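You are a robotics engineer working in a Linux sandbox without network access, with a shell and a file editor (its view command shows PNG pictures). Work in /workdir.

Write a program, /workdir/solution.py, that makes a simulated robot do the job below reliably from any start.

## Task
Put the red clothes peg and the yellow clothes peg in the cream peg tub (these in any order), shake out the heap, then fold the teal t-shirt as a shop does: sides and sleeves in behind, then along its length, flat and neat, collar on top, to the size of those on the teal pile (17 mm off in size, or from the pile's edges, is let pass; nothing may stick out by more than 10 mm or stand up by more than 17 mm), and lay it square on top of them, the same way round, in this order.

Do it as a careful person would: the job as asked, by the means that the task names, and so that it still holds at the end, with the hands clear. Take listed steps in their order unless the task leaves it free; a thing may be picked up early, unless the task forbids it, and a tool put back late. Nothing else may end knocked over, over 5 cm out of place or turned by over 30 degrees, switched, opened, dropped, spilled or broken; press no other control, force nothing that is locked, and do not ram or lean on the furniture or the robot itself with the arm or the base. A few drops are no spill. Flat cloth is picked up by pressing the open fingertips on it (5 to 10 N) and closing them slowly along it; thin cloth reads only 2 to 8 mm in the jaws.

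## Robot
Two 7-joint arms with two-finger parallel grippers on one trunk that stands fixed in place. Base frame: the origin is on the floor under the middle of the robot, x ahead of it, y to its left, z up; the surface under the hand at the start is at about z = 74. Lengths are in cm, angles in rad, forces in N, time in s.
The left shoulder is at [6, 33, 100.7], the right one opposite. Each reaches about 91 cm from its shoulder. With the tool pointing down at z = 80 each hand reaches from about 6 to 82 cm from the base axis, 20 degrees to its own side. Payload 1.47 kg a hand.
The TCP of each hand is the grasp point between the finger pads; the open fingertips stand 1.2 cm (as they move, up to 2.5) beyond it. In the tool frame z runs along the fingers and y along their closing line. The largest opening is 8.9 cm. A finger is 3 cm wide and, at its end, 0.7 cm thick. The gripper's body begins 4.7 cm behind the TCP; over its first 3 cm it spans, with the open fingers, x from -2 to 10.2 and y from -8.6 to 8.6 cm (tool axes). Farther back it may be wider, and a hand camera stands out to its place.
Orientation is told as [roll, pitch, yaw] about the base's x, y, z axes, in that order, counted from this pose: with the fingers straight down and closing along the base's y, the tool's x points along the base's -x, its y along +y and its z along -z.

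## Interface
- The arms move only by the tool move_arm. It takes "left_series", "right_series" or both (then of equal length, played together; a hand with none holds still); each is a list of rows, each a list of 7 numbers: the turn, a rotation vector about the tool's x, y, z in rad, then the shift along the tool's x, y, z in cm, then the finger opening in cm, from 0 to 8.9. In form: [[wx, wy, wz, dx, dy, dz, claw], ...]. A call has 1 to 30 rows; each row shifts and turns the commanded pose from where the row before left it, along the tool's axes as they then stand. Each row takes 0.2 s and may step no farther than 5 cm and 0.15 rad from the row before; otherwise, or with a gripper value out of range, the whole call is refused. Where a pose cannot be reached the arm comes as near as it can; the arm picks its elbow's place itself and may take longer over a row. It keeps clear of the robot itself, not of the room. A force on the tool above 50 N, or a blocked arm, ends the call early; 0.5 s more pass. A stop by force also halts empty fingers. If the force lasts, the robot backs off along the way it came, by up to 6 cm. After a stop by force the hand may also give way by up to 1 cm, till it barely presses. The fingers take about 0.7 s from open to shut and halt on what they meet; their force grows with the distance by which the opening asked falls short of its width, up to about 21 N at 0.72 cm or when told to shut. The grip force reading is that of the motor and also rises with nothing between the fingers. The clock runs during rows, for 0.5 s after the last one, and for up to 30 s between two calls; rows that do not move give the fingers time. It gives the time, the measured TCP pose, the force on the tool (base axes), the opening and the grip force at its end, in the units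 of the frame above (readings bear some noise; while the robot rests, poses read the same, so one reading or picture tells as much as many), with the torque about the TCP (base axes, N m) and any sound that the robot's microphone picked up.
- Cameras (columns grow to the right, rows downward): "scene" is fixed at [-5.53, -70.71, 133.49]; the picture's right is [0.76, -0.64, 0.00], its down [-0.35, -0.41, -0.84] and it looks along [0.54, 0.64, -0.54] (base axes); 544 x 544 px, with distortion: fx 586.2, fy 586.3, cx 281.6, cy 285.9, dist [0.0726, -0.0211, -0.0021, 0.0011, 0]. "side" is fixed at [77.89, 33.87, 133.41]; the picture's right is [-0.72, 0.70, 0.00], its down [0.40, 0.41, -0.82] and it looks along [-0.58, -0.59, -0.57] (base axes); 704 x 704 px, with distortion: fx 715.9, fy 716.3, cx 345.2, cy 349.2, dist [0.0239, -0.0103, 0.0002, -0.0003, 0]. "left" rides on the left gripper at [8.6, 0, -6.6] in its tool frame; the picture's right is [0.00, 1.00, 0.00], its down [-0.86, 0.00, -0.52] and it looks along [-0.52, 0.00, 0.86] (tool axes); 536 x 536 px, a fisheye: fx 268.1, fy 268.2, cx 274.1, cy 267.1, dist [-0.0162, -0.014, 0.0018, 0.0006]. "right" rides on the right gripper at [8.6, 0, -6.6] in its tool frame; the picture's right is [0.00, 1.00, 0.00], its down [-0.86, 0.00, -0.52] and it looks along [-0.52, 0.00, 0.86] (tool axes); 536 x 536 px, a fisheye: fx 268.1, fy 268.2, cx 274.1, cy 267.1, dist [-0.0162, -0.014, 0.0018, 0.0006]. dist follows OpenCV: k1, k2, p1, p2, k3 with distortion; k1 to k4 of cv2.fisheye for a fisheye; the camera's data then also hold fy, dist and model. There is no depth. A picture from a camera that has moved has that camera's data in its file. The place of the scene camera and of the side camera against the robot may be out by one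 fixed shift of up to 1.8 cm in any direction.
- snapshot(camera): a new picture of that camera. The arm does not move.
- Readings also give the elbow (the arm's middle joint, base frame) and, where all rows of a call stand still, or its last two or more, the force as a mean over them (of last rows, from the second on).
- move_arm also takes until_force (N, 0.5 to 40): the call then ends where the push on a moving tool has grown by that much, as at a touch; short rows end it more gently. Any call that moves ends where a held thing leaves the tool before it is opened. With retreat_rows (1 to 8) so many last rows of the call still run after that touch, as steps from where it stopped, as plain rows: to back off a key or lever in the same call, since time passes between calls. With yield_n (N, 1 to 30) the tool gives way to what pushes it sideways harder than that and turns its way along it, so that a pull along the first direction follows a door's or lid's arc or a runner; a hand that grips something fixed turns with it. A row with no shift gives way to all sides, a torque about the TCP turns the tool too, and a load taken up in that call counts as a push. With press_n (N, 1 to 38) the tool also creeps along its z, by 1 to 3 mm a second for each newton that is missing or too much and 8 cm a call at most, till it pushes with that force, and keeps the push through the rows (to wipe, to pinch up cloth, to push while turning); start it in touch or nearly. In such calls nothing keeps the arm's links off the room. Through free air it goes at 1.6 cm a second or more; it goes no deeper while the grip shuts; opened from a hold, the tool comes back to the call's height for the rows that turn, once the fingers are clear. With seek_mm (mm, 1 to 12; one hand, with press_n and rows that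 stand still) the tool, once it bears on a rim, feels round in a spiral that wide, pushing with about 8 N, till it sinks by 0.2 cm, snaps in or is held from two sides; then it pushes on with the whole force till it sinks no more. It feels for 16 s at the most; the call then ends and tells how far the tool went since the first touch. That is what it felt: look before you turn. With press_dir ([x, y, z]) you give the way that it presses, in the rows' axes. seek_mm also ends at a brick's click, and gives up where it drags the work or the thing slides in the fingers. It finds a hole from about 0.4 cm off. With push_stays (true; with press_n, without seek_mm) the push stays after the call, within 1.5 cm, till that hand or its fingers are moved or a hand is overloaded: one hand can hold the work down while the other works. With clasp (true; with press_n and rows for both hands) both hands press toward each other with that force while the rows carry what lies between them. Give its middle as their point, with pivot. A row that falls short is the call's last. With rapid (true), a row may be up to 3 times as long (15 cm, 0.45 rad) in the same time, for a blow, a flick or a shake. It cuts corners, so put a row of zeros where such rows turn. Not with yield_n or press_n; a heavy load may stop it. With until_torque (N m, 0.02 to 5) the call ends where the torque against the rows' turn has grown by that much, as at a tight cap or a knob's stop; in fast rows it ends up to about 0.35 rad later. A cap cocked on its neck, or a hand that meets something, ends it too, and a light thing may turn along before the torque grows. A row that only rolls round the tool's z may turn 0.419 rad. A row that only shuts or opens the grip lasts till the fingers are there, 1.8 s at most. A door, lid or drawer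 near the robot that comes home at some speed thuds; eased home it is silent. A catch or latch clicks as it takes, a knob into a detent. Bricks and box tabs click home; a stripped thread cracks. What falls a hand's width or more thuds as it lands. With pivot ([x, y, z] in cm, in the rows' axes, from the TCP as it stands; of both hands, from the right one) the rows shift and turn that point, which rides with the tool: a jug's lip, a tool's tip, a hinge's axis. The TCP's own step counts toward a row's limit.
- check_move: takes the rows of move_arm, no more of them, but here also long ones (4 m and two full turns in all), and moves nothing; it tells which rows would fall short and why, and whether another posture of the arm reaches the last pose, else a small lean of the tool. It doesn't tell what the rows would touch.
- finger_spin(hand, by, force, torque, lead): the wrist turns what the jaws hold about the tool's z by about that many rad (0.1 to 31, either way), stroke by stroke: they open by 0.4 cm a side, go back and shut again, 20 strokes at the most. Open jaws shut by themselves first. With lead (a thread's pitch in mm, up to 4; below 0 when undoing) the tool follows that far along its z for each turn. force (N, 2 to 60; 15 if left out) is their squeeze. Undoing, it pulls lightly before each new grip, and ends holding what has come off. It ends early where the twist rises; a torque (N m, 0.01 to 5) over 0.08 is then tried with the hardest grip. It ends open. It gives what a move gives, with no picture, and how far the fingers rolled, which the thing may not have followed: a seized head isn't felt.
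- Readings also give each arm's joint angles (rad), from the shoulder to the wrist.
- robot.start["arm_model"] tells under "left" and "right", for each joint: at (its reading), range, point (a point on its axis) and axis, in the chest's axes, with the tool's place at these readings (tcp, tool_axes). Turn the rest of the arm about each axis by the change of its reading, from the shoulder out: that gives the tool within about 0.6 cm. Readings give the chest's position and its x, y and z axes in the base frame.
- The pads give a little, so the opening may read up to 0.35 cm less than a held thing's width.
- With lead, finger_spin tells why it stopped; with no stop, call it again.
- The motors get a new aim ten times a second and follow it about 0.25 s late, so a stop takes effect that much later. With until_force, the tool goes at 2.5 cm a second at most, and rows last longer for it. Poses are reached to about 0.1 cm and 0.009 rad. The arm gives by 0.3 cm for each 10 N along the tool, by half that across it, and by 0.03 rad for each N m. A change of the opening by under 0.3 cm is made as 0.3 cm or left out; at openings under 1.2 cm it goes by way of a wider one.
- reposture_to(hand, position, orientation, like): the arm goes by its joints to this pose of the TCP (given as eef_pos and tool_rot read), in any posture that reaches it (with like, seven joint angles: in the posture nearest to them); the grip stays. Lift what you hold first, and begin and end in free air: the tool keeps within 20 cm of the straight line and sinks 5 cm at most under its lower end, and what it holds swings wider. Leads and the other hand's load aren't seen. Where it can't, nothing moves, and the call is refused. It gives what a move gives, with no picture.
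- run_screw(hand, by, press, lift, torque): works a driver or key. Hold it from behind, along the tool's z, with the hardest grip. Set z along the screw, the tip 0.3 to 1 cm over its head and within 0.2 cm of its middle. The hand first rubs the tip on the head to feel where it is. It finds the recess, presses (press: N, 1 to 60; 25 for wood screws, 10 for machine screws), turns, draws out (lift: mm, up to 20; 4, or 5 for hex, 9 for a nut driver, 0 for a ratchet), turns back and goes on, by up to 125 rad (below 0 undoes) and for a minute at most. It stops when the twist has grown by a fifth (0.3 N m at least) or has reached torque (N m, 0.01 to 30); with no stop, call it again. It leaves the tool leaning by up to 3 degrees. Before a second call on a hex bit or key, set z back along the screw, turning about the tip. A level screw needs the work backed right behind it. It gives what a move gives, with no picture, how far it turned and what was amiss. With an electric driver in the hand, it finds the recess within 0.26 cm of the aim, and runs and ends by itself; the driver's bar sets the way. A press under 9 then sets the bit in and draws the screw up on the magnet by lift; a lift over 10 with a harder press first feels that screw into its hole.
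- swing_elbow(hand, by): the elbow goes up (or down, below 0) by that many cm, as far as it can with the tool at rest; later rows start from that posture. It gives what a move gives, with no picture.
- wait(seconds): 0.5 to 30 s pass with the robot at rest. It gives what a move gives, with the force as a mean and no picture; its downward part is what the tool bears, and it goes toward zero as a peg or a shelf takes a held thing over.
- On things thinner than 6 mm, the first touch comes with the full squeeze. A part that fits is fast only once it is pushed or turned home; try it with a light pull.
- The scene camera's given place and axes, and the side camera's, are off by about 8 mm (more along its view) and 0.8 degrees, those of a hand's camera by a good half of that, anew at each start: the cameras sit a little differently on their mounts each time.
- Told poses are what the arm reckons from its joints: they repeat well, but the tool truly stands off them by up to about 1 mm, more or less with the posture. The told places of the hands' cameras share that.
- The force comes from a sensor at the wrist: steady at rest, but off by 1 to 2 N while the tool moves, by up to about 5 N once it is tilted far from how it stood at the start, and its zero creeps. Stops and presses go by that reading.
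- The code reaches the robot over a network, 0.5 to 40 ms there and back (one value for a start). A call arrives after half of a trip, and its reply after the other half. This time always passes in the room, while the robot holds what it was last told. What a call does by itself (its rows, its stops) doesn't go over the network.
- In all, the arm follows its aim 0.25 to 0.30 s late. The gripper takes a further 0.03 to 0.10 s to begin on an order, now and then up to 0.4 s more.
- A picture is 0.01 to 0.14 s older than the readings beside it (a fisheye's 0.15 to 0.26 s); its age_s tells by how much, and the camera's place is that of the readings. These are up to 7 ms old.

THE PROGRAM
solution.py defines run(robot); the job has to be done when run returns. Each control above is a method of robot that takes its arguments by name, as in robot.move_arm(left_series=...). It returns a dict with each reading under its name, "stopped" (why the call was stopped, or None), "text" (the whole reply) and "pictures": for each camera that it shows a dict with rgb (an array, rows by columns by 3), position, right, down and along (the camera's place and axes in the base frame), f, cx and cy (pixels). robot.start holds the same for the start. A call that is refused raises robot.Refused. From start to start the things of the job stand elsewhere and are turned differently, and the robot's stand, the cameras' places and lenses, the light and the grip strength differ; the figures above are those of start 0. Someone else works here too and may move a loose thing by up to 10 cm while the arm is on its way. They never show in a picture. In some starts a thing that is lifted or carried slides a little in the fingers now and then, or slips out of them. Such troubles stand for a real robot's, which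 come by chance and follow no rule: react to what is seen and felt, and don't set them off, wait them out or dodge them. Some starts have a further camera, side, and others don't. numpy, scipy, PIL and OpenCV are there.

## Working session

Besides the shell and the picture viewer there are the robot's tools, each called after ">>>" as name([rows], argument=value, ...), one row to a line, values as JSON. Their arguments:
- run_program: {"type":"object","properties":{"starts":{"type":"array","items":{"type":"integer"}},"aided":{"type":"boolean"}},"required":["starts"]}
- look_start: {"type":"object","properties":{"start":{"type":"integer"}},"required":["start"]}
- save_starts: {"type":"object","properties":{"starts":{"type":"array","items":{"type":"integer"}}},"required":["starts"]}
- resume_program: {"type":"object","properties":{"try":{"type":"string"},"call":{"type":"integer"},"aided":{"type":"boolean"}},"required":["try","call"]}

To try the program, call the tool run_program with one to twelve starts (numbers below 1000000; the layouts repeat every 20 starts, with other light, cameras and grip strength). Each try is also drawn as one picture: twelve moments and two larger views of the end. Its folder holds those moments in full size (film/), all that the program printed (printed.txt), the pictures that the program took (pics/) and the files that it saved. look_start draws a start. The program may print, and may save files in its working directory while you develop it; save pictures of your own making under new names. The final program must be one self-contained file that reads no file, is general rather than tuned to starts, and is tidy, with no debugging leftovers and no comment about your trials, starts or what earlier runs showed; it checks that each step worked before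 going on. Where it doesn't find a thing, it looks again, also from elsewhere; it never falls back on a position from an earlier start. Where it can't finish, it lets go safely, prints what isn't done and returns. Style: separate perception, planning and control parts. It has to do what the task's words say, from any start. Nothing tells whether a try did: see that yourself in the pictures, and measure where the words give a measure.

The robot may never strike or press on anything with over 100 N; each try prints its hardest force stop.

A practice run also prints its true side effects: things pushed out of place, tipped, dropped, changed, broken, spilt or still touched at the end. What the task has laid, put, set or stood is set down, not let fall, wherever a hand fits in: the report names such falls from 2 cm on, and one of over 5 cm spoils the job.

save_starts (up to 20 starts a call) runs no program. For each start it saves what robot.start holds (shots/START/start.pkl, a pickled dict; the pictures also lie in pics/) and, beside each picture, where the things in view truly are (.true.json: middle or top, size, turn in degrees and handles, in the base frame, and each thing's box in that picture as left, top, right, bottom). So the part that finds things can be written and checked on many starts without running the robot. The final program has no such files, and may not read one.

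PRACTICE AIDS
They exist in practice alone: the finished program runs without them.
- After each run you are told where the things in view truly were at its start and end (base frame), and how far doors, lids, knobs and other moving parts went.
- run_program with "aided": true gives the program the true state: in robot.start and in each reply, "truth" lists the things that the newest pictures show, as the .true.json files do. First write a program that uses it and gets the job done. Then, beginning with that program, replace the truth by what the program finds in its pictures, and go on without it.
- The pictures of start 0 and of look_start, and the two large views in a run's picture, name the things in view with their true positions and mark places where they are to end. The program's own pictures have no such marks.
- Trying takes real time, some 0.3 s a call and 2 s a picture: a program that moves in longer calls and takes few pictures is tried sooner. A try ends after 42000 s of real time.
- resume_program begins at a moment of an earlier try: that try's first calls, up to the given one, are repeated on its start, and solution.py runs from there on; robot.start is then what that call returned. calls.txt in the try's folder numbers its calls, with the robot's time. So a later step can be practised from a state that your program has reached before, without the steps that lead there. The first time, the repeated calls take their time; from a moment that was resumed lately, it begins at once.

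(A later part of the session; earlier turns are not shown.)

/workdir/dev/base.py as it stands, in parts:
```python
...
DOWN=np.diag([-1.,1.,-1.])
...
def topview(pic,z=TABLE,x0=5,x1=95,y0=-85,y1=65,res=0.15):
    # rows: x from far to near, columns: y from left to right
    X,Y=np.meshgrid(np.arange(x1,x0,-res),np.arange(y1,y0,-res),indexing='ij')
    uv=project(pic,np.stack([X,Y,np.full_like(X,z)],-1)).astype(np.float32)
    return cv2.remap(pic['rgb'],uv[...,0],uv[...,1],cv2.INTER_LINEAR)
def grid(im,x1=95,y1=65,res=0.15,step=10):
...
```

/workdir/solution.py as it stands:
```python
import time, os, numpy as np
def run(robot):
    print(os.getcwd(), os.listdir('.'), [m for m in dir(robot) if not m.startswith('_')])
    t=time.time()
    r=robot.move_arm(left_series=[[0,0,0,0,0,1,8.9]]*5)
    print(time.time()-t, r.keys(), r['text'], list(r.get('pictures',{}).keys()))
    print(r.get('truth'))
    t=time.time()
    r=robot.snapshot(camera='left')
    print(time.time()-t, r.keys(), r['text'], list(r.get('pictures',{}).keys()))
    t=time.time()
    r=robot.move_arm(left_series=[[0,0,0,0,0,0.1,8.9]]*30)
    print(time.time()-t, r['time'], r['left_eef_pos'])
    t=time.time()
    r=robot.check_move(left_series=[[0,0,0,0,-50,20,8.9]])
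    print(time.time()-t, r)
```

View /workdir/pics/t.png

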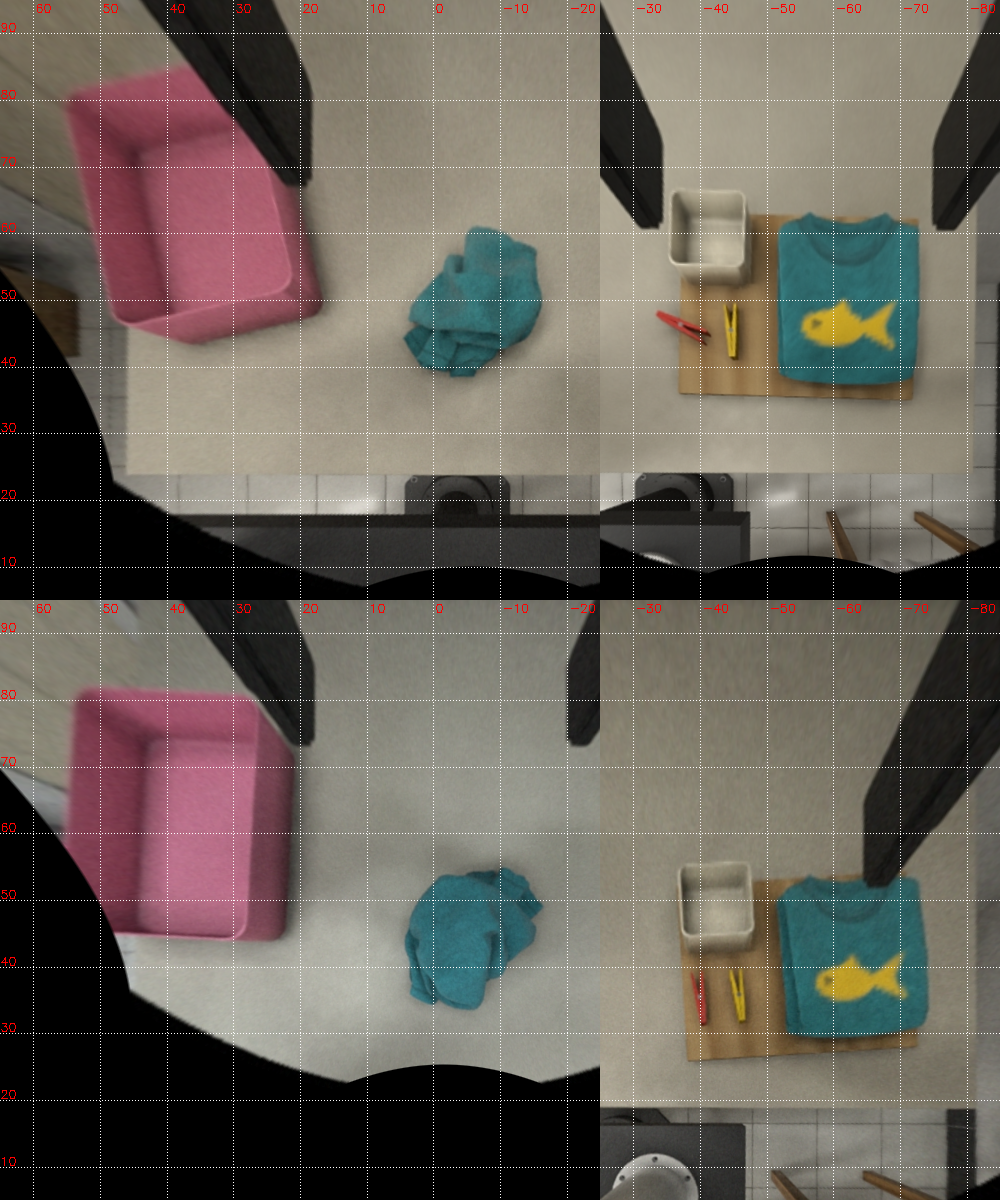

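>>> run_program(starts=[0], aided=true)

```text
start 0: the program ran to its end; ended at 8 s after 4 calls; force stops 0; side effects: none; picture: runs/002_start0/film.png
truly, at the start (base frame, cm): red clothes peg middle [39.1, -31.4, 75.6], turned -86.0 degrees; peg tub top [50.6, -34.5, 75.2], turned -90.0 degrees; yellow clothes peg middle [39.1, -36.9, 75.6], turned -86.0 degrees; teal t-shirt middle [44.9, 0.3, 77.0], its own corners (two of the hem, then the upper outer ends) [[37.8, -0.5, 74.2], [43.3, 0.1, 74.1], [48.5, -9.9, 74.1], [38.9, 7.8, 74.1]], the middle of its top edge [53.5, -2.4, 74.4], 20% lying open; folded teal t-shirt middle [43.1, -52.6, 77.9], turned -89.0 degrees; folded teal t-shirt middle [44.1, -52.2, 75.8], turned -92.0 degrees; plywood shirt board middle [43.6, -45.9, 74.4], turned -90.0 degrees; cream peg tub middle [50.6, -34.5, 76.8], turned -90.0 degrees
truly, at the end (base frame, cm): red clothes peg middle [39.1, -31.4, 75.6], turned -86.0 degrees; peg tub top [50.6, -34.5, 75.2], turned -90.0 degrees; yellow clothes peg middle [39.1, -36.9, 75.6], turned -86.0 degrees; teal t-shirt middle [44.9, 0.3, 77.0], its own corners (two of the hem, then the upper outer ends) [[37.8, -0.5, 74.2], [43.3, 0.1, 74.1], [48.5, -9.9, 74.1], [38.9, 7.8, 74.1]], the middle of its top edge [53.5, -2.4, 74.4], 20% lying open; folded teal t-shirt middle [43.1, -52.6, 77.9], turned -89.0 degrees; folded teal t-shirt middle [44.1, -52.2, 75.8], turned -92.0 degrees; plywood shirt board middle [43.6, -45.9, 74.4], turned -90.0 degrees; cream peg tub middle [50.6, -34.5, 76.8], turned -90.0 degrees
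 -4.1, 74.2], [43.5, 9.1, 74.9]], 'top_z': 83.8, 'own_corners': [[37.8, -0.5, 74.2], [43.3, 0.1, 74.1], [48.5, -9.9, 74.1], [38.9, 7.8, 74.1]], 'lies_open': 0.2, 'neck': [53.5, -2.4, 74.4]}, {'name': 'folded teal t-shirt', 'centre': [43.1, -52.6, 77.9], 'size': [18.9, 22.9, 2.1], 'yaw': -89.0, 'tilt': 0, 'foot_top_z': [76.9, 79.0]}, {'name': 'folded teal t-shirt', 'centre': [44.1, -52.2, 75.8], 'size': [18.9, 22.9, 2.1], 'yaw': -92.0, 'tilt': 0, 'foot_top_z': [74.6, 77.0]}, {'name': 'plywood shirt board', 'centre': [43.6, -45.9, 74.4], 'size': [34.0, 26.0, 0.8], 'yaw': -90.0, 'tilt': 0, 'foot_top_z': [74.0, 74.8]}, {'name': 'cream peg tub', 'centre': [50.6, -34.5, 76.8], 'size': [9.5, 9.5, 4.0], 'yaw': -90.0, 'tilt': 0, 'foot_top_z': [74.8, 78.8]}]
1.5016071796417236 dict_keys(['stopped', 'text', 'taken', 'truth', 'pictures']) taken ['left']
14.338325023651123 8.1 [39.09, -3.54, 97.58]
1.6379201412200928 {'stopped': None, 'text': 'left hand would fall short: row 1 (row 1: the arm is stretched; short by 24.7 cm and 0.0 rad; no clear posture reaches the last pose from here)', 'left hand would fall short': 'row 1 (row 1: the arm is stretched; short by 24.7 cm and 0.0 rad; no clear posture reaches the last pose from here)', 'truth': [{'name': 'red clothes peg', 'centre': [39.1, -31.4, 75.6], 'size': [1.7, 7.2, 1.6], 'yaw': -86.0, 'tilt': 0, 'foot_top_z': [74.8, 76.4]}, {'name': 'peg tub', 'top': [50.6, -34.5, 75.2], 'size': [8.9, 8.9], 'yaw': -90.0}, {'name': 'yellow clothes peg', 'centre': [39.1, -36.9, 75.6], 'size': [1.7, 7.2, 1.6], 'yaw': -86.0, 'tilt': 0, 'foot_top_z': [74.8, 76.4]}, {'name': 'teal t-shirt', 'centre': [44.9, 0.3, 77.0], 'corners': [[34.1, 0.4, 75.1], [48.9, -11.1, 74.8], [54.5, -4.1, 74.2], [43.5, 9.1, 74.9]], 'top_z': 83.8, 'own_corners': [[37.8, -0.5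, 74.2], [43.3, 0.1, 74.1], [48.5, -9.9, 74.1], [38.9, 7.8, 74.1]], 'lies_open': 0.2, 'neck': [53.5, -2.4, 74.4]}, {'name': 'folded teal t-shirt', 'centre': [43.1, -52.6, 77.9], 'size': [18.9, 22.9, 2.1], 'yaw': -89.0, 'tilt': 0, 'foot_top_z': [76.9, 79.0]}, {'name': 'folded teal t-shirt', 'centre': [44.1, -52.2, 75.8], 'size': [18.9, 22.9, 2.1], 'yaw': -92.0, 'tilt': 0, 'foot_top_z': [74.6, 77.0]}, {'name': 'plywood shirt board', 'centre': [43.6, -45.9, 74.4], 'size': [34.0, 26.0, 0.8], 'yaw': -90.0, 'tilt': 0, 'foot_top_z': [74.0, 74.8]}, {'name': 'cream peg tub', 'centre': [50.6, -34.5, 76.8], 'size': [9.5, 9.5, 4.0], 'yaw': -90.0, 'tilt': 0, 'foot_top_z': [74.8, 78.8]}], 'pictures': {}}
```

```bash
cd /workdir; ls -R runs | head -50; cut -c1-600 runs/002_start0/printed.txt | head -40; cat runs/002_start0/calls.txt | cut -c1-200
```

```text
runs:
002_start0

runs/002_start0:
calls.txt
film
film.png
pics
printed.txt
solution.py

runs/002_start0/film:
00_0s.png
01_0s.png
02_0s.png
03_8s.png
04_8s.png
05_8s.png
06_8s.png
07_8s.png
08_8s.png
09_8s.png
10_8s.png
11_8s.png

runs/002_start0/pics:
000_left.json
000_left.png
000_right.json
000_right.png
000_scene.json
000_scene.png
000_side.json
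000_side.png
002_left.json
002_left.png
/workdir/runs/002_start0 ['.link', 'solution.py', 'printed.txt', 'pics'] ['Refused', 'start']
5.04193377494812 dict_keys(['stopped', 'text', 'time', 'left_eef_pos', 'left_tool_rot', 'left_ft_force', 'left_ft_torque', 'left_finger_gap', 'left_grip_force', 'left_joint angles', 'left_elbow', 'right_eef_pos', 'right_tool_rot', 'right_ft_force', 'right_ft_torque', 'right_finger_gap', 'right_grip_force', 'right_joint angles', 'right_elbow', "left joints allow a turn about the tool's z of", 'chest position', 'chest axes', 'truth', 'pictures']) time: 1.6
left_eef_pos: [39.08, -3.54, 100.53]
left_tool_rot: [0.0, 0.0, 0.002]
left_ft_force: [0.0, 0.1, 0.2]
left_ft_torque: [-0.03, 0.02, 0.01]
left_finger_gap: 8.89
left_grip_force: 0.1
left_joint angles: [0.745, 0.054, 0.093, 1.866, -0.005, 1.22, -2.3]
left_elbow: [10.71, 28.0, 129.71]
right_eef_pos: [41.02, -48.72, 103.99]
right_tool_rot: [0.0, 0.0, 0.002]
right_ft_force: [0.1, 0.2, 0.0]
right_ft_torque: [-0.03, 0.02, 0.0]
right_finger_gap: 8.89
right_grip_force: 0.1
right_joint angles: [-1.312, -0.461, 0.731, 2.149, 0.309, 1.358, 2.436]
right_elbow: [7.01, -22.89, 128.69]
left joints allow a turn about the tool's z of: [0.698, -5.236]
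chest position: [-0.01, -0.01, 100.69]
chest axes: [[1.0, 0.0, 0.0], [0.0, 1.0, 0.0], [0.0, 0.0, 1.0]] []
[{'name': 'red clothes peg', 'centre': [39.1, -31.4, 75.6], 'size': [1.7, 7.2, 1.6], 'yaw': -86.0, 'tilt': 0, 'foot_top_z': [74.8, 76.4]}, {'name': 'peg tub', 'top': [50.6, -34.5, 75.2], 'size': [8.9, 8.9], 'yaw': -90.0}, {'name': 'yellow clothes peg', 'centre': [39.1, -36.9, 75.6], 'size': [1.7, 7.2, 1.6], 'yaw': -86.0, 'tilt': 0, 'foot_top_z': [74.8, 76.4]}, {'name': 'teal t-shirt', 'centre': [44.9, 0.3, 77.0], 'corners': [[34.1, 0.4, 75.1], [48.9, -11.1, 74.8], [54.5, -4.1, 74.2], [43.5, 9.1, 74.9]], 'top_z': 83.8, 'own_corners': [[37.8, -0.5, 74.2], [43.3, 0.1, 74.1], [48.5, -9.9, 74.1], [
1.5016071796417236 dict_keys(['stopped', 'text', 'taken', 'truth', 'pictures']) taken ['left']
14.338325023651123 8.1 [39.09, -3.54, 97.58]
1.6379201412200928 {'stopped': None, 'text': 'left hand would fall short: row 1 (row 1: the arm is stretched; short by 24.7 cm and 0.0 rad; no clear posture reaches the last pose from here)', 'left hand would fall short': 'row 1 (row 1: the arm is stretched; short by 24.7 cm and 0.0 rad; no clear posture reaches the last pose from here)', 'truth': [{'name': 'red clothes peg', 'centre': [39.1, -31.4, 75.6], 'size': [1.7, 7.2, 1.6], 'yaw': -86.0, 'tilt': 0, 'foot_top_z': [74.8, 76.4]}, {'name': 'peg tub', 'top': [50.6, -34.5, 75.2], 'size': [8.9, 8.9], 'yaw': -90.0}, {'name': 'yellow clothes peg
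1 1.6 s move_arm
2 1.6 s snapshot
3 8.1 s move_arm
4 8.2 s check_move
```

```bash
cd /workdir && which gcc cc g++ clang tcc; cat >> dev/base.py <<'E'

HANDS=('left','right')
def frame(pose):
    return (Rot.from_rotvec([pose[4],pose[5],0])*Rot.from_rotvec([0,0,pose[3]])).as_matrix()@DOWN
def unframe(R,near):
    z=R[:,2]; ax=np.cross([0,0,-1.],z); s=np.linalg.norm(ax)
    t=ax/s*np.arctan2(s,-z[2]) if s>1e-9 else np.zeros(3)
    M=Rot.from_rotvec(-t).as_matrix()@R@DOWN
    yaw=np.arctan2(M[1,0],M[0,0])
    return near+(yaw-near+np.pi)%(2*np.pi)-np.pi,t[0],t[1]
LOG=None
def log(*a):
    global LOG
    if LOG is None: LOG=open('log.txt','w')
    print(*a,file=LOG,flush=True)
class Body:
    def __init__(s,robot):
        s.robot=robot; s.r=robot.start; s.aim={}; s.n=0
        for h in HANDS:
            p=s.r[h+'_eef_pos']; az=np.arctan2(p[1]-(33 if h=='left' else -33),p[0]-6)
            j7=s.r[h+'_joint angles'][6]*(1 if h=='left' else -1)
            s.aim[h]=np.array([0,0,0,az+np.pi+j7,0,0,s.r[h+'_finger_gap'] if s.r[h+'_finger_gap']>1 else 0.]); s.sync(h)
    def measured(s,h):
        R=Rot.from_euler('xyz',s.r[h+'_tool_rot']).as_matrix()@DOWN
        return np.array([*s.r[h+'_eef_pos'],*unframe(R,s.aim[h][3]),s.aim[h][6]])
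    def sync(s,h): s.aim[h]=s.measured(h)
    def pose(s,h,at=None,z=None,yaw=None,tilt=None,claw=None,by=None,base=None):
        q=(s.aim[h] if base is None else base).copy()
        if at is not None: q[:len(at)]=at
        if z is not None: q[2]=z
        if by is not None: q[:3]+=by
        if yaw is not None: q[3]=yaw
        if tilt is not None: q[4:6]=tilt
        if claw is not None: q[6]=claw
        return q
    def rows(s,h,path):
        out=[]; a=s.aim[h]
        for b in path:
            Ra=frame(a)
            out.append([*Rot.from_matrix(Ra.T@frame(b)).as_rotvec(),*(Ra.T@(b[:3]-a[:3])),float(np.clip(b[6],0,8.9))]); a=b
        return [[float(v) for v in r] for r in out]
    def play(s,paths,**opt):
        n=len(next(iter(paths.values())))
        for i in range(0,n,30):
            t0=time.time()
            s.r=s.robot.move_arm(**{h+'_series':s.rows(h,p[i:i+30]) for h,p in paths.items()},**opt); s.n+=1
            for h,p in paths.items():
                s.aim[h]=p[i:i+30][-1].copy(); m=s.measured(h); e=m-s.aim[h]
                log(f"#{s.n} t={s.r['time']} rt={time.time()-t0:.0f} n={len(p[i:i+30])} {h[0]} {np.round(m[:6],2).tolist()} err={np.round(e[:3],2).tolist()} F={s.r[h+'_ft_force']} gap={s.r[h+'_finger_gap']} g={s.r[h+'_grip_force']} {opt or ''} {s.r['stopped'] or ''}",
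                    ' | '.join(l for l in s.r['text'].split('\n') if not l.startswith(('time','left_','right_','chest')) and 'joints allow' not in l))
                if s.r['stopped'] or 'press_n' in opt or np.abs(e[:3]).max()>0.5 or np.abs(e[3:6]).max()>0.05: s.sync(h)
            if s.r['stopped']: return False
        return True
    def line(s,goals,step=4.,turn=0.14,rows=1):
        keys={h:np.vstack([s.aim[h],np.atleast_2d(g)]) for h,g in goals.items()}
        cost=np.max([np.maximum(np.linalg.norm(np.diff(k[:,:3],axis=0),axis=1)/step,
              (np.abs(np.diff(k[:,3]))+np.linalg.norm(np.diff(k[:,4:6],axis=0),axis=1))/turn) for k in keys.values()],axis=0)+1e-6
        c=np.r_[0,np.cumsum(cost)]; n=max(rows,int(np.ceil(c[-1])))
        t=np.linspace(0,c[-1],n+1)[1:]
        return {h:np.stack([np.interp(t,c,k[:,j]) for j in range(7)],1) for h,k in keys.items()}
    def move(s,goals,step=4.,turn=0.14,rows=1,**opt):
        return s.play(s.line(goals,step,turn,rows),**opt)
    def fast(s,goals): return s.move(goals,8,0.35,rapid=True)
    def claw(s,hands,w,rows=1,**opt): return s.move({h:s.pose(h,claw=w) for h in hands},rows=rows,**opt)
    def snap(s,cam):
        r=s.robot.snapshot(camera=cam); s.n+=1
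        t=[t for t in r.get('truth',[]) if t['name']=='teal t-shirt']
        log(f'#{s.n} snap',cam,{k:t[0][k] for k in ('own_corners','neck','lies_open','top_z') if k in t[0]} if t else '')
        return r['pictures'][cam]
    def shirt(s):
        t=[t for t in s.r.get('truth',[]) if t['name']=='teal t-shirt']
        return t[0] if t else None
PI=np.pi
L,R_='left','right'
E
cat > mk.sh <<'E'
#!/bin/bash
cat dev/base.py "$@" > solution.py
E
chmod +x mk.sh
cat > dev/e1.py <<'E'
def run(robot):
    b=Body(robot)
    c=b.shirt()['centre']
    b.fast({L:b.pose(L,at=[c[0],c[1],92],yaw=PI,claw=6),R_:b.pose(R_,at=[45,-45,105],yaw=PI)})
    b.snap(L)
    b.move({L:b.pose(L,z=79)})
    b.claw([L],0,4)
    b.snap('side')
    b.move({L:b.pose(L,z=100)})
    b.snap('side')
    b.move({L:b.pose(L,at=[45,0,132],tilt=[-0.9,-1.0])})
    b.move({R_:b.pose(R_,at=[25,-35,105],yaw=PI+0.7,tilt=[0.9,-0.8])})
    b.snap('side');b.snap(R_);b.snap('scene');b.snap(L)
    p=b.pose(L)
    b.play({L:np.array([b.pose(L,by=[0,0,d]) for d in (-10,0,-10,0,-10,0,0)])},rapid=True)
    b.snap('side');b.snap(R_)
E
./mk.sh dev/e1.py
```

```text
which: no gcc in (/usr/local/sbin:/usr/local/bin:/usr/sbin:/usr/bin:/sbin:/bin)
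which: no cc in (/usr/local/sbin:/usr/local/bin:/usr/sbin:/usr/bin:/sbin:/bin)
which: no g++ in (/usr/local/sbin:/usr/local/bin:/usr/sbin:/usr/bin:/sbin:/bin)
which: no clang in (/usr/local/sbin:/usr/local/bin:/usr/sbin:/usr/bin:/sbin:/bin)
which: no tcc in (/usr/local/sbin:/usr/local/bin:/usr/sbin:/usr/bin:/sbin:/bin)
```

>>> run_program(starts=[0,9], aided=true)

```text
start 0: the program ran to its end; ended at 17 s after 16 calls; force stops 0; side effects: shop shirt is still touched; picture: runs/003_start0/film.png
truly, at the start (base frame, cm): red clothes peg middle [39.1, -31.4, 75.6], turned -86.0 degrees; peg tub top [50.6, -34.5, 75.2], turned -90.0 degrees; yellow clothes peg middle [39.1, -36.9, 75.6], turned -86.0 degrees; teal t-shirt middle [44.9, 0.3, 77.0], its own corners (two of the hem, then the upper outer ends) [[37.8, -0.5, 74.2], [43.3, 0.1, 74.1], [48.5, -9.9, 74.1], [38.9, 7.8, 74.1]], the middle of its top edge [53.5, -2.4, 74.4], 20% lying open; folded teal t-shirt middle [43.1, -52.6, 77.9], turned -89.0 degrees; folded teal t-shirt middle [44.1, -52.2, 75.8], turned -92.0 degrees; plywood shirt board middle [43.6, -45.9, 74.4], turned -90.0 degrees; cream peg tub middle [50.6, -34.5, 76.8], turned -90.0 degrees
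truly, at the end (base frame, cm): red clothes peg middle [39.1, -31.4, 75.6], turned -86.0 degrees; peg tub top [50.6, -34.5, 75.2], turned -90.0 degrees; yellow clothes peg middle [39.1, -36.9, 75.6], turned -86.0 degrees; teal t-shirt middle [47.7, -1.5, 125.2], its own corners (two of the hem, then the upper outer ends) [[42.2, -9.0, 116.8], [47.1, -3.8, 123.6], [55.9, -4.8, 123.2], [42.4, 0.5, 103.5]], the middle of its top edge [55.5, -0.5, 122.8], 13% lying open; folded teal t-shirt middle [43.1, -52.6, 77.9], turned -89.0 degrees; plywood shirt board middle [43.6, -45.9, 74.4], turned -90.0 degrees; folded teal t-shirt middle [44.1, -52.2, 75.8], turned -92.0 degrees; cream peg tub middle [50.6, -34.5, 76.8], turned -90.0 degrees

start 9: the program ran to its end; ended at 17 s after 16 calls; force stops 0; side effects: shop shirt is still touched; picture: runs/003_start9/film.png
truly, at the start (base frame, cm): red clothes peg middle [37.0, -30.7, 75.6], turned -85.0 degrees; peg tub top [48.5, -33.6, 75.2], turned -89.0 degrees; yellow clothes peg middle [37.1, -36.2, 75.6], turned -85.0 degrees; teal t-shirt middle [43.1, -2.3, 77.0], its own corners (two of the hem, then the upper outer ends) [[50.2, -1.5, 74.2], [44.7, -2.1, 74.1], [39.5, 7.9, 74.1], [49.1, -9.8, 74.1]], the middle of its top edge [34.5, 0.4, 74.4], 20% lying open; folded teal t-shirt middle [41.3, -51.8, 77.9], turned -88.0 degrees; folded teal t-shirt middle [42.3, -51.4, 75.8], turned -90.0 degrees; plywood shirt board middle [41.7, -45.2, 74.4], turned -89.0 degrees; cream peg tub middle [48.5, -33.6, 76.8], turned -89.0 degrees
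truly, at the end (base frame, cm): red clothes peg middle [37.0, -30.7, 75.6], turned -85.0 degrees; peg tub top [48.5, -33.6, 75.2], turned -89.0 degrees; yellow clothes peg middle [37.1, -36.2, 75.6], turned -85.0 degrees; teal t-shirt middle [48.9, -2.2, 125.3], its own corners (two of the hem, then the upper outer ends) [[50.4, 0.9, 119.2], [51.7, -2.5, 128.4], [50.7, -2.9, 117.7], [53.6, 2.9, 108.9]], the middle of its top edge [43.0, -5.8, 118.6], 11% lying open; folded teal t-shirt middle [41.3, -51.8, 77.9], turned -88.0 degrees; plywood shirt board middle [41.7, -45.2, 74.4], turned -89.0 degrees; cream peg tub middle [48.5, -33.6, 76.8], turned -89.0 degrees; folded teal t-shirt middle [42.3, -51.4, 75.8], turned -90.0 degrees
```

```bash
cd /workdir; ls runs; cat runs/*3_start0/log.txt; ls -l --time-style=full-iso runs/*/log.txt runs/*/solution.py
```

```text
002_start0
003_start0
003_start9
#1 t=2.5 rt=7 n=9 l [44.95, 0.28, 91.93, 3.14, -0.0, -0.0] err=[0.05, -0.02, -0.07] F=[-0.1, 0.0, 0.0] gap=6.05 g=0.1 {'rapid': True}  
#1 t=2.5 rt=7 n=9 r [44.96, -45.0, 104.96, 3.15, -0.0, -0.0] err=[-0.04, 0.0, -0.04] F=[0.0, 0.1, 0.0] gap=8.89 g=0.0 {'rapid': True}  
#2 snap left {'own_corners': [[37.8, -0.5, 74.2], [43.3, 0.1, 74.1], [48.5, -9.9, 74.1], [38.9, 7.8, 74.1]], 'neck': [53.5, -2.4, 74.4], 'lies_open': 0.2, 'top_z': 83.8}
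#3 t=3.9 rt=18 n=4 l [44.97, 0.28, 79.05, 3.14, -0.0, 0.0] err=[0.07, -0.02, 0.05] F=[0.4, -0.1, 0.8] gap=6.05 g=0.3   
#4 t=6.8 rt=111 n=4 l [44.97, 0.25, 79.04, 3.14, -0.0, -0.0] err=[0.07, -0.05, 0.04] F=[-0.3, -0.2, 1.6] gap=1.19 g=20.0   
#5 snap side {'own_corners': [[37.8, -0.5, 74.2], [43.1, 0.0, 74.1], [48.1, -9.1, 74.1], [38.9, 7.8, 74.1]], 'neck': [53.8, -2.5, 74.5], 'lies_open': 0.19, 'top_z': 80.8}
#6 t=8.6 rt=70 n=6 l [44.89, 0.27, 99.94, 3.14, -0.0, 0.0] err=[-0.01, -0.03, -0.06] F=[0.5, -0.3, -1.0] gap=1.15 g=19.7   
#7 snap side {'own_corners': [[39.5, -1.7, 86.1], [43.6, 1.1, 93.7], [49.4, -3.9, 87.5], [41.3, 1.8, 76.5]], 'neck': [53.4, -1.6, 91.1], 'lies_open': 0.12, 'top_z': 101.7}
#8 t=11.1 rt=87 n=10 l [44.95, 0.05, 132.0, 3.14, -0.9, -1.0] err=[-0.05, 0.05, 0.0] F=[-1.1, -1.7, 0.6] gap=1.08 g=18.4   
#9 t=14.5 rt=99 n=14 r [24.95, -34.96, 104.98, 3.84, 0.9, -0.81] err=[-0.05, 0.04, -0.02] F=[0.8, 0.7, 0.2] gap=8.89 g=0.1   
#10 snap side {'own_corners': [[45.9, -9.1, 118.8], [48.6, -3.5, 128.0], [57.2, -6.0, 127.4], [52.1, 0.1, 110.9]], 'neck': [57.0, -0.8, 128.3], 'lies_open': 0.13, 'top_z': 136.6}
#11 snap right {'own_corners': [[45.9, -9.1, 118.8], [48.6, -3.5, 128.0], [57.2, -6.0, 127.4], [52.1, 0.1, 110.9]], 'neck': [57.0, -0.8, 128.3], 'lies_open': 0.13, 'top_z': 136.6}
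#12 snap scene {'own_corners': [[45.9, -9.1, 118.8], [48.6, -3.5, 128.0], [57.1, -6.0, 127.3], [52.2, 0.1, 110.9]], 'neck': [57.0, -0.8, 128.3], 'lies_open': 0.12, 'top_z': 136.6}
#13 snap left {'own_corners': [[45.9, -9.1, 118.8], [48.6, -3.5, 128.0], [57.1, -6.0, 127.3], [52.1, 0.1, 110.9]], 'neck': [57.0, -0.8, 128.2], 'lies_open': 0.12, 'top_z': 136.6}
#14 t=16.6 rt=60 n=7 l [44.9, 0.08, 132.22, 3.14, -0.9, -1.0] err=[-0.1, 0.08, 0.22] F=[-2.0, -1.2, 0.8] gap=1.08 g=18.6 {'rapid': True}  
#15 snap side {'own_corners': [[41.6, -8.1, 116.7], [47.1, -3.6, 123.7], [56.2, -5.5, 123.7], [42.0, 0.3, 103.7]], 'neck': [54.9, -0.8, 122.6], 'lies_open': 0.13, 'top_z': 136.7}
#16 snap right {'own_corners': [[42.0, -8.9, 116.8], [47.1, -3.7, 123.6], [56.0, -5.0, 123.3], [42.3, 0.5, 103.6]], 'neck': [55.4, -0.6, 122.7], 'lies_open': 0.13, 'top_z': 136.6}
-rw-r--r-- 1 agent agent  688 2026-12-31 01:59:57.703767493 +0000 runs/002_start0/solution.py
-rw-r--r-- 1 agent agent 2619 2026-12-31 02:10:19.227793708 +0000 runs/003_start0/log.txt
-rw-r--r-- 1 agent agent 6228 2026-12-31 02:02:21.214670870 +0000 runs/003_start0/solution.py
-rw-r--r-- 1 agent agent 2610 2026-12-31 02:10:53.767795165 +0000 runs/003_start9/log.txt
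-rw-r--r-- 1 agent agent 6228 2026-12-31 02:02:18.253651382 +0000 runs/003_start9/solution.py
```

```bash
cd /workdir; cat > mont.py <<'E'
import sys,cv2,numpy as np,os
def mont(files,out='pics/t.png',size=500,cols=4):
    ims=[]
    for f in files:
        im=cv2.imread(f) if isinstance(f,str) else f
        h,w=im.shape[:2]; s=size/max(h,w)
        im=cv2.resize(im,(int(w*s),int(h*s)),interpolation=cv2.INTER_AREA)
        c=np.zeros((size,size,3),np.uint8); c[:im.shape[0],:im.shape[1]]=im
        if isinstance(f,str): cv2.putText(c,f.replace('runs/','').replace('/pics','').replace('.png',''),(3,14),0,0.5,(0,255,255),1)
        ims.append(c)
    cols=min(cols,len(ims))
    while len(ims)%cols: ims.append(np.zeros_like(ims[0]))
    cv2.imwrite(out,np.vstack([np.hstack(ims[i:i+cols]) for i in range(0,len(ims),cols)]))
if __name__=='__main__': mont(sys.argv[3:],size=int(sys.argv[1]),cols=int(sys.argv[2]))
E
python3 mont.py 500 4 runs/003_start0/pics/0{02,05,07,13,15,16}*.png runs/003_start9/pics/0{07,16}*.png; ps aux | head -20
```

```text
USER       PID %CPU %MEM    VSZ   RSS TTY      STAT START   TIME COMMAND
root         1  0.4  0.3  64660 12632 ?        S<Ll 01:50   0:05 /process_api --firecracker-init --addr 0.0.0.0:2024 --max-ws-buffer-size 32768 --block-local-connections --log-vsock-port 5002 --control-vsock-port 5001 --listen-vsock-port 2024 --tcp-readiness-only --auth-required
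root         2  0.0  0.0      0     0 ?        S    01:50   0:00 [kthreadd]
root         3  0.0  0.0      0     0 ?        S    01:50   0:00 [pool_workqueue_release]
root         4  0.0  0.0      0     0 ?        I<   01:50   0:00 [kworker/R-rcu_gp]
root         5  0.0  0.0      0     0 ?        I<   01:50   0:00 [kworker/R-sync_wq]
root         6  0.0  0.0      0     0 ?        I<   01:50   0:00 [kworker/R-kvfree_rcu_reclaim]
root         7  0.0  0.0      0     0 ?        I<   01:50   0:00 [kworker/R-slub_flushwq]
root         8  0.0  0.0      0     0 ?        I<   01:50   0:00 [kworker/R-netns]
root        10  0.0  0.0      0     0 ?        I<   01:50   0:00 [kworker/0:0H-kblockd]
root        11  0.0  0.0      0     0 ?        I    01:50   0:00 [kworker/0:1-cgroup_pidlist_destroy]
root        12  0.0  0.0      0     0 ?        I    01:50   0:00 [kworker/u8:0-flush-254:0]
root        13  0.0  0.0      0     0 ?        I<   01:50   0:00 [kworker/R-mm_percpu_wq]
root        14  0.0  0.0      0     0 ?        S    01:50   0:00 [ksoftirqd/0]
root        15  0.0  0.0      0     0 ?        I    01:50   0:00 [rcu_preempt]
root        16  0.0  0.0      0     0 ?        S    01:50   0:00 [rcu_exp_par_gp_kthread_worker/0]
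root        17  0.0  0.0      0     0 ?        S    01:50   0:00 [rcu_exp_gp_kthread_worker]
root        18  0.0  0.0      0     0 ?        S    01:50   0:00 [migration/0]
root        19  0.0  0.0      0     0 ?        I<   01:50   0:00 [kworker/R-vmap_drain]
root        20  0.0  0.0      0     0 ?        I<   01:50   0:00 [kworker/R-vmap_drain_helpers][ WARN:0@0.052] global loadsave.cpp:275 findDecoder imread_('runs/003_start0/pics/005*.png'): can't open/read file: check file path/integrity
Traceback (most recent call last):
  File "/workdir/mont.py", line 14, in <module>
    if __name__=='__main__': mont(sys.argv[3:],size=int(sys.argv[1]),cols=int(sys.argv[2]))
                             ~~~~^^^^^^^^^^^^^^^^^^^^^^^^^^^^^^^^^^^^^^^^^^^^^^^^^^^^^^^^^^
  File "/workdir/mont.py", line 6, in mont
    h,w=im.shape[:2]; s=size/max(h,w)
        ^^^^^^^^
AttributeError: 'NoneType' object has no attribute 'shape'
```

View /workdir/pics/t.png

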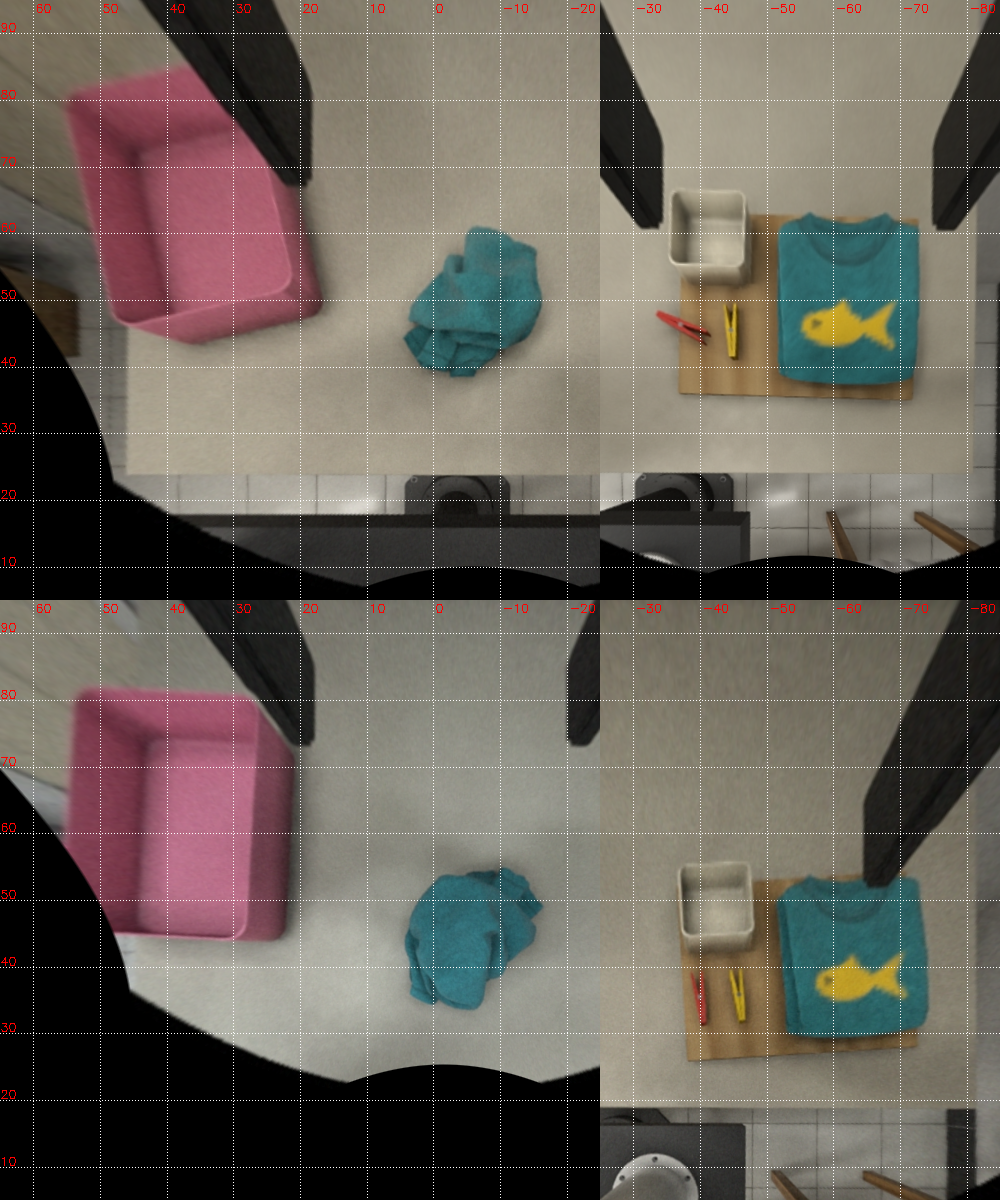

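```bash
cd /workdir; ls runs/003_start0/pics/*.png | xargs -n1 basename | tr '\n' ' '; python3 mont.py 500 4 $(ls runs/003_start0/pics/*.png | grep -v /000_ | sed -n '1p;2p;3p;5p;7p;9p') $(ls runs/003_start9/pics/*.png | grep -v /000_ | sed -n '3p;9p')
```

```text
000_left.png 000_right.png 000_scene.png 000_side.png 002_left.png 006_side.png 008_side.png 012_side.png 013_right.png 014_scene.png 015_left.png 017_side.png 018_right.png 
```

View /workdir/pics/t.png

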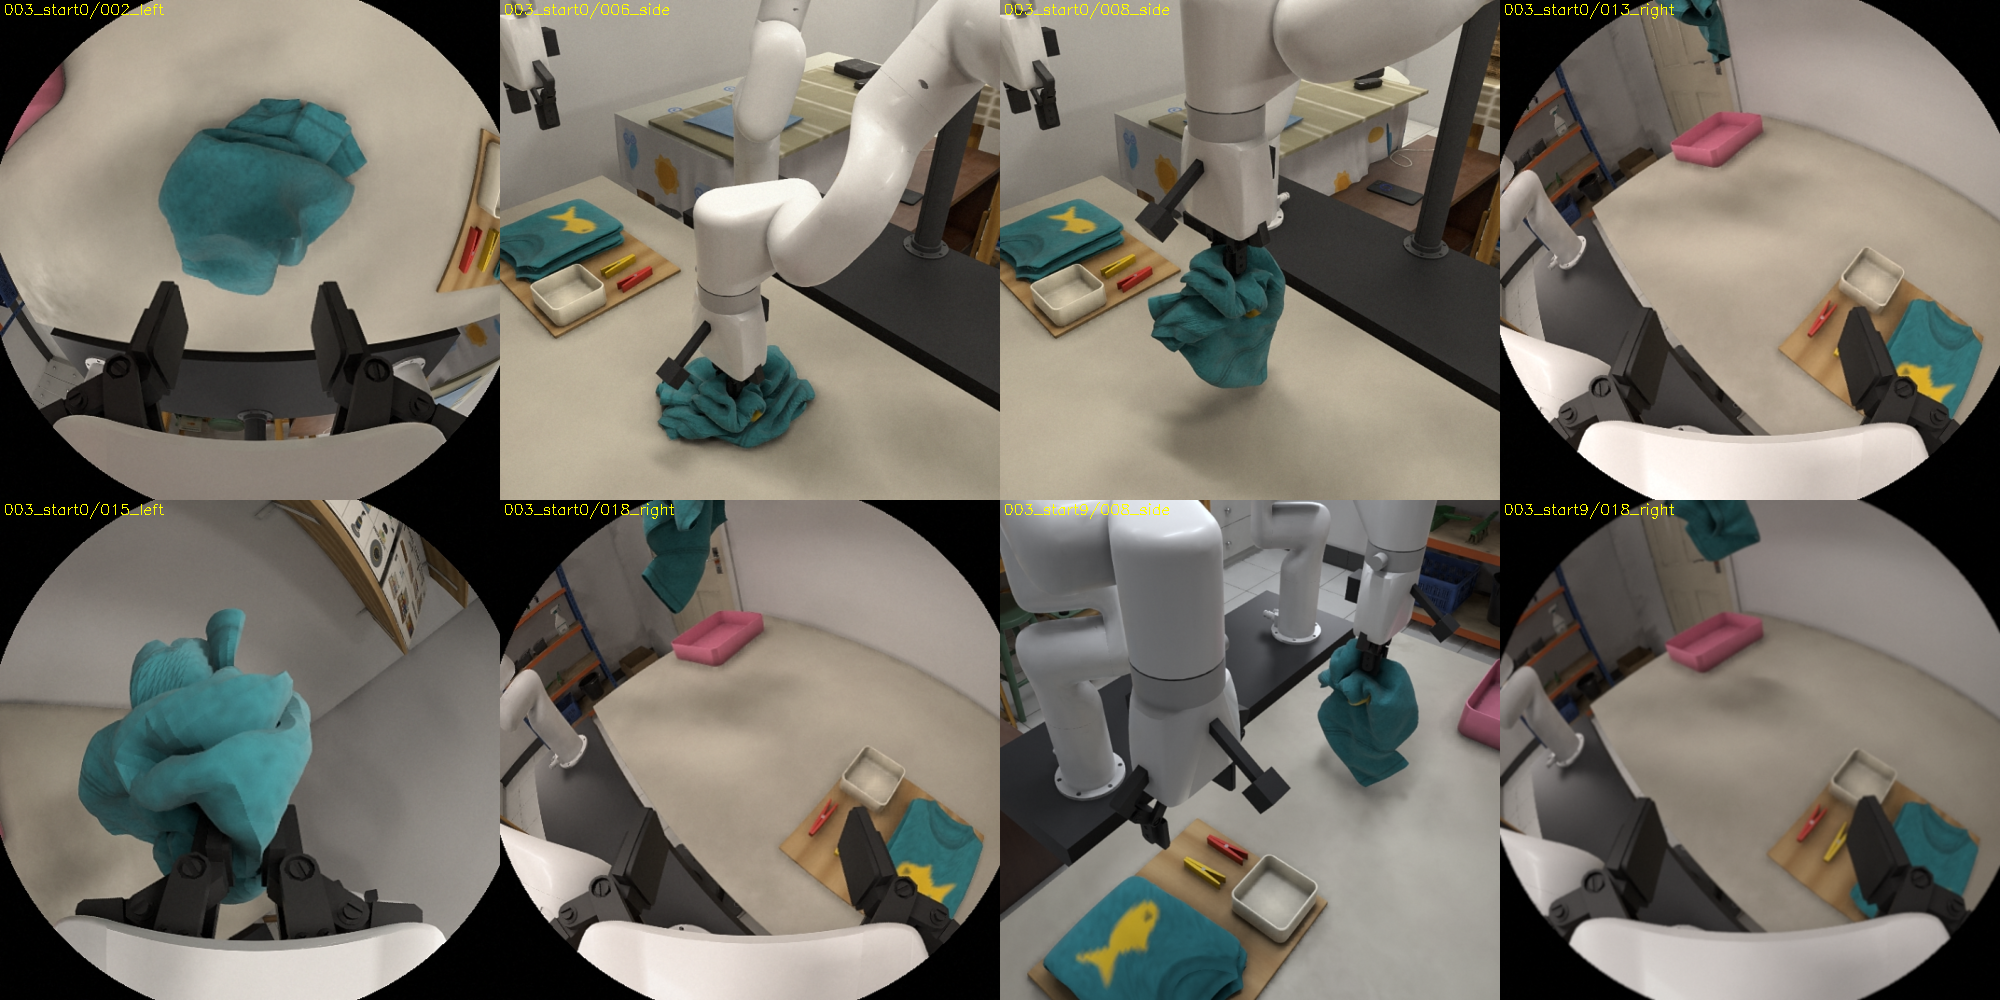

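```bash
cd /workdir; python3 mont.py 640 3 shots/3/pics/000_scene.png runs/003_start0/pics/015_left.png runs/003_start9/pics/015_left.png; cat shots/3/pics/000_scene.json runs/003_start0/pics/015_left.json; python3 -c "
import sys; sys.path.insert(0,'dev')
from base import *
o=[]
for i in range(20):
    s=pickle.load(open(f'shots/{i}/start.pkl','rb'))
    k=dict(x0=10,x1=120,y0=-90,y1=60,res=0.4)
    a=topview(s['pictures']['left'],**k); b=topview(s['pictures']['right'],**k)
    a[:,205:]=b[:,205:]
    o.append(grid(a,120,60,0.4,20))
cv2.imwrite('pics/t2.png',np.vstack([np.hstack(o[r*5:r*5+5]) for r in range(4)])[...,::-1])
"
```

```text
{"position": [85.24, -112.63, 211.71], "right": [0.8831, 0.4693, 0.0], "down": [0.3634, -0.6838, -0.6327], "along": [-0.2969, 0.5587, -0.7744], "f": 748.9, "cx": 281.6, "cy": 285.9, "fy": 749.1, "dist": [0.0726, -0.0211, -0.0021, 0.0011, 0], "model": "radial", "age_s": 0.083}{"position": [45.15, 7.62, 139.73], "right": [-0.3832, -0.6535, 0.6528], "down": [-0.865, 0.0059, -0.5017], "along": [0.324, -0.7569, -0.5675], "f": 268.1, "cx": 274.1, "cy": 267.1, "fy": 268.2, "dist": [-0.0162, -0.014, 0.0018, 0.0006], "model": "fisheye", "age_s": 0.193}
```

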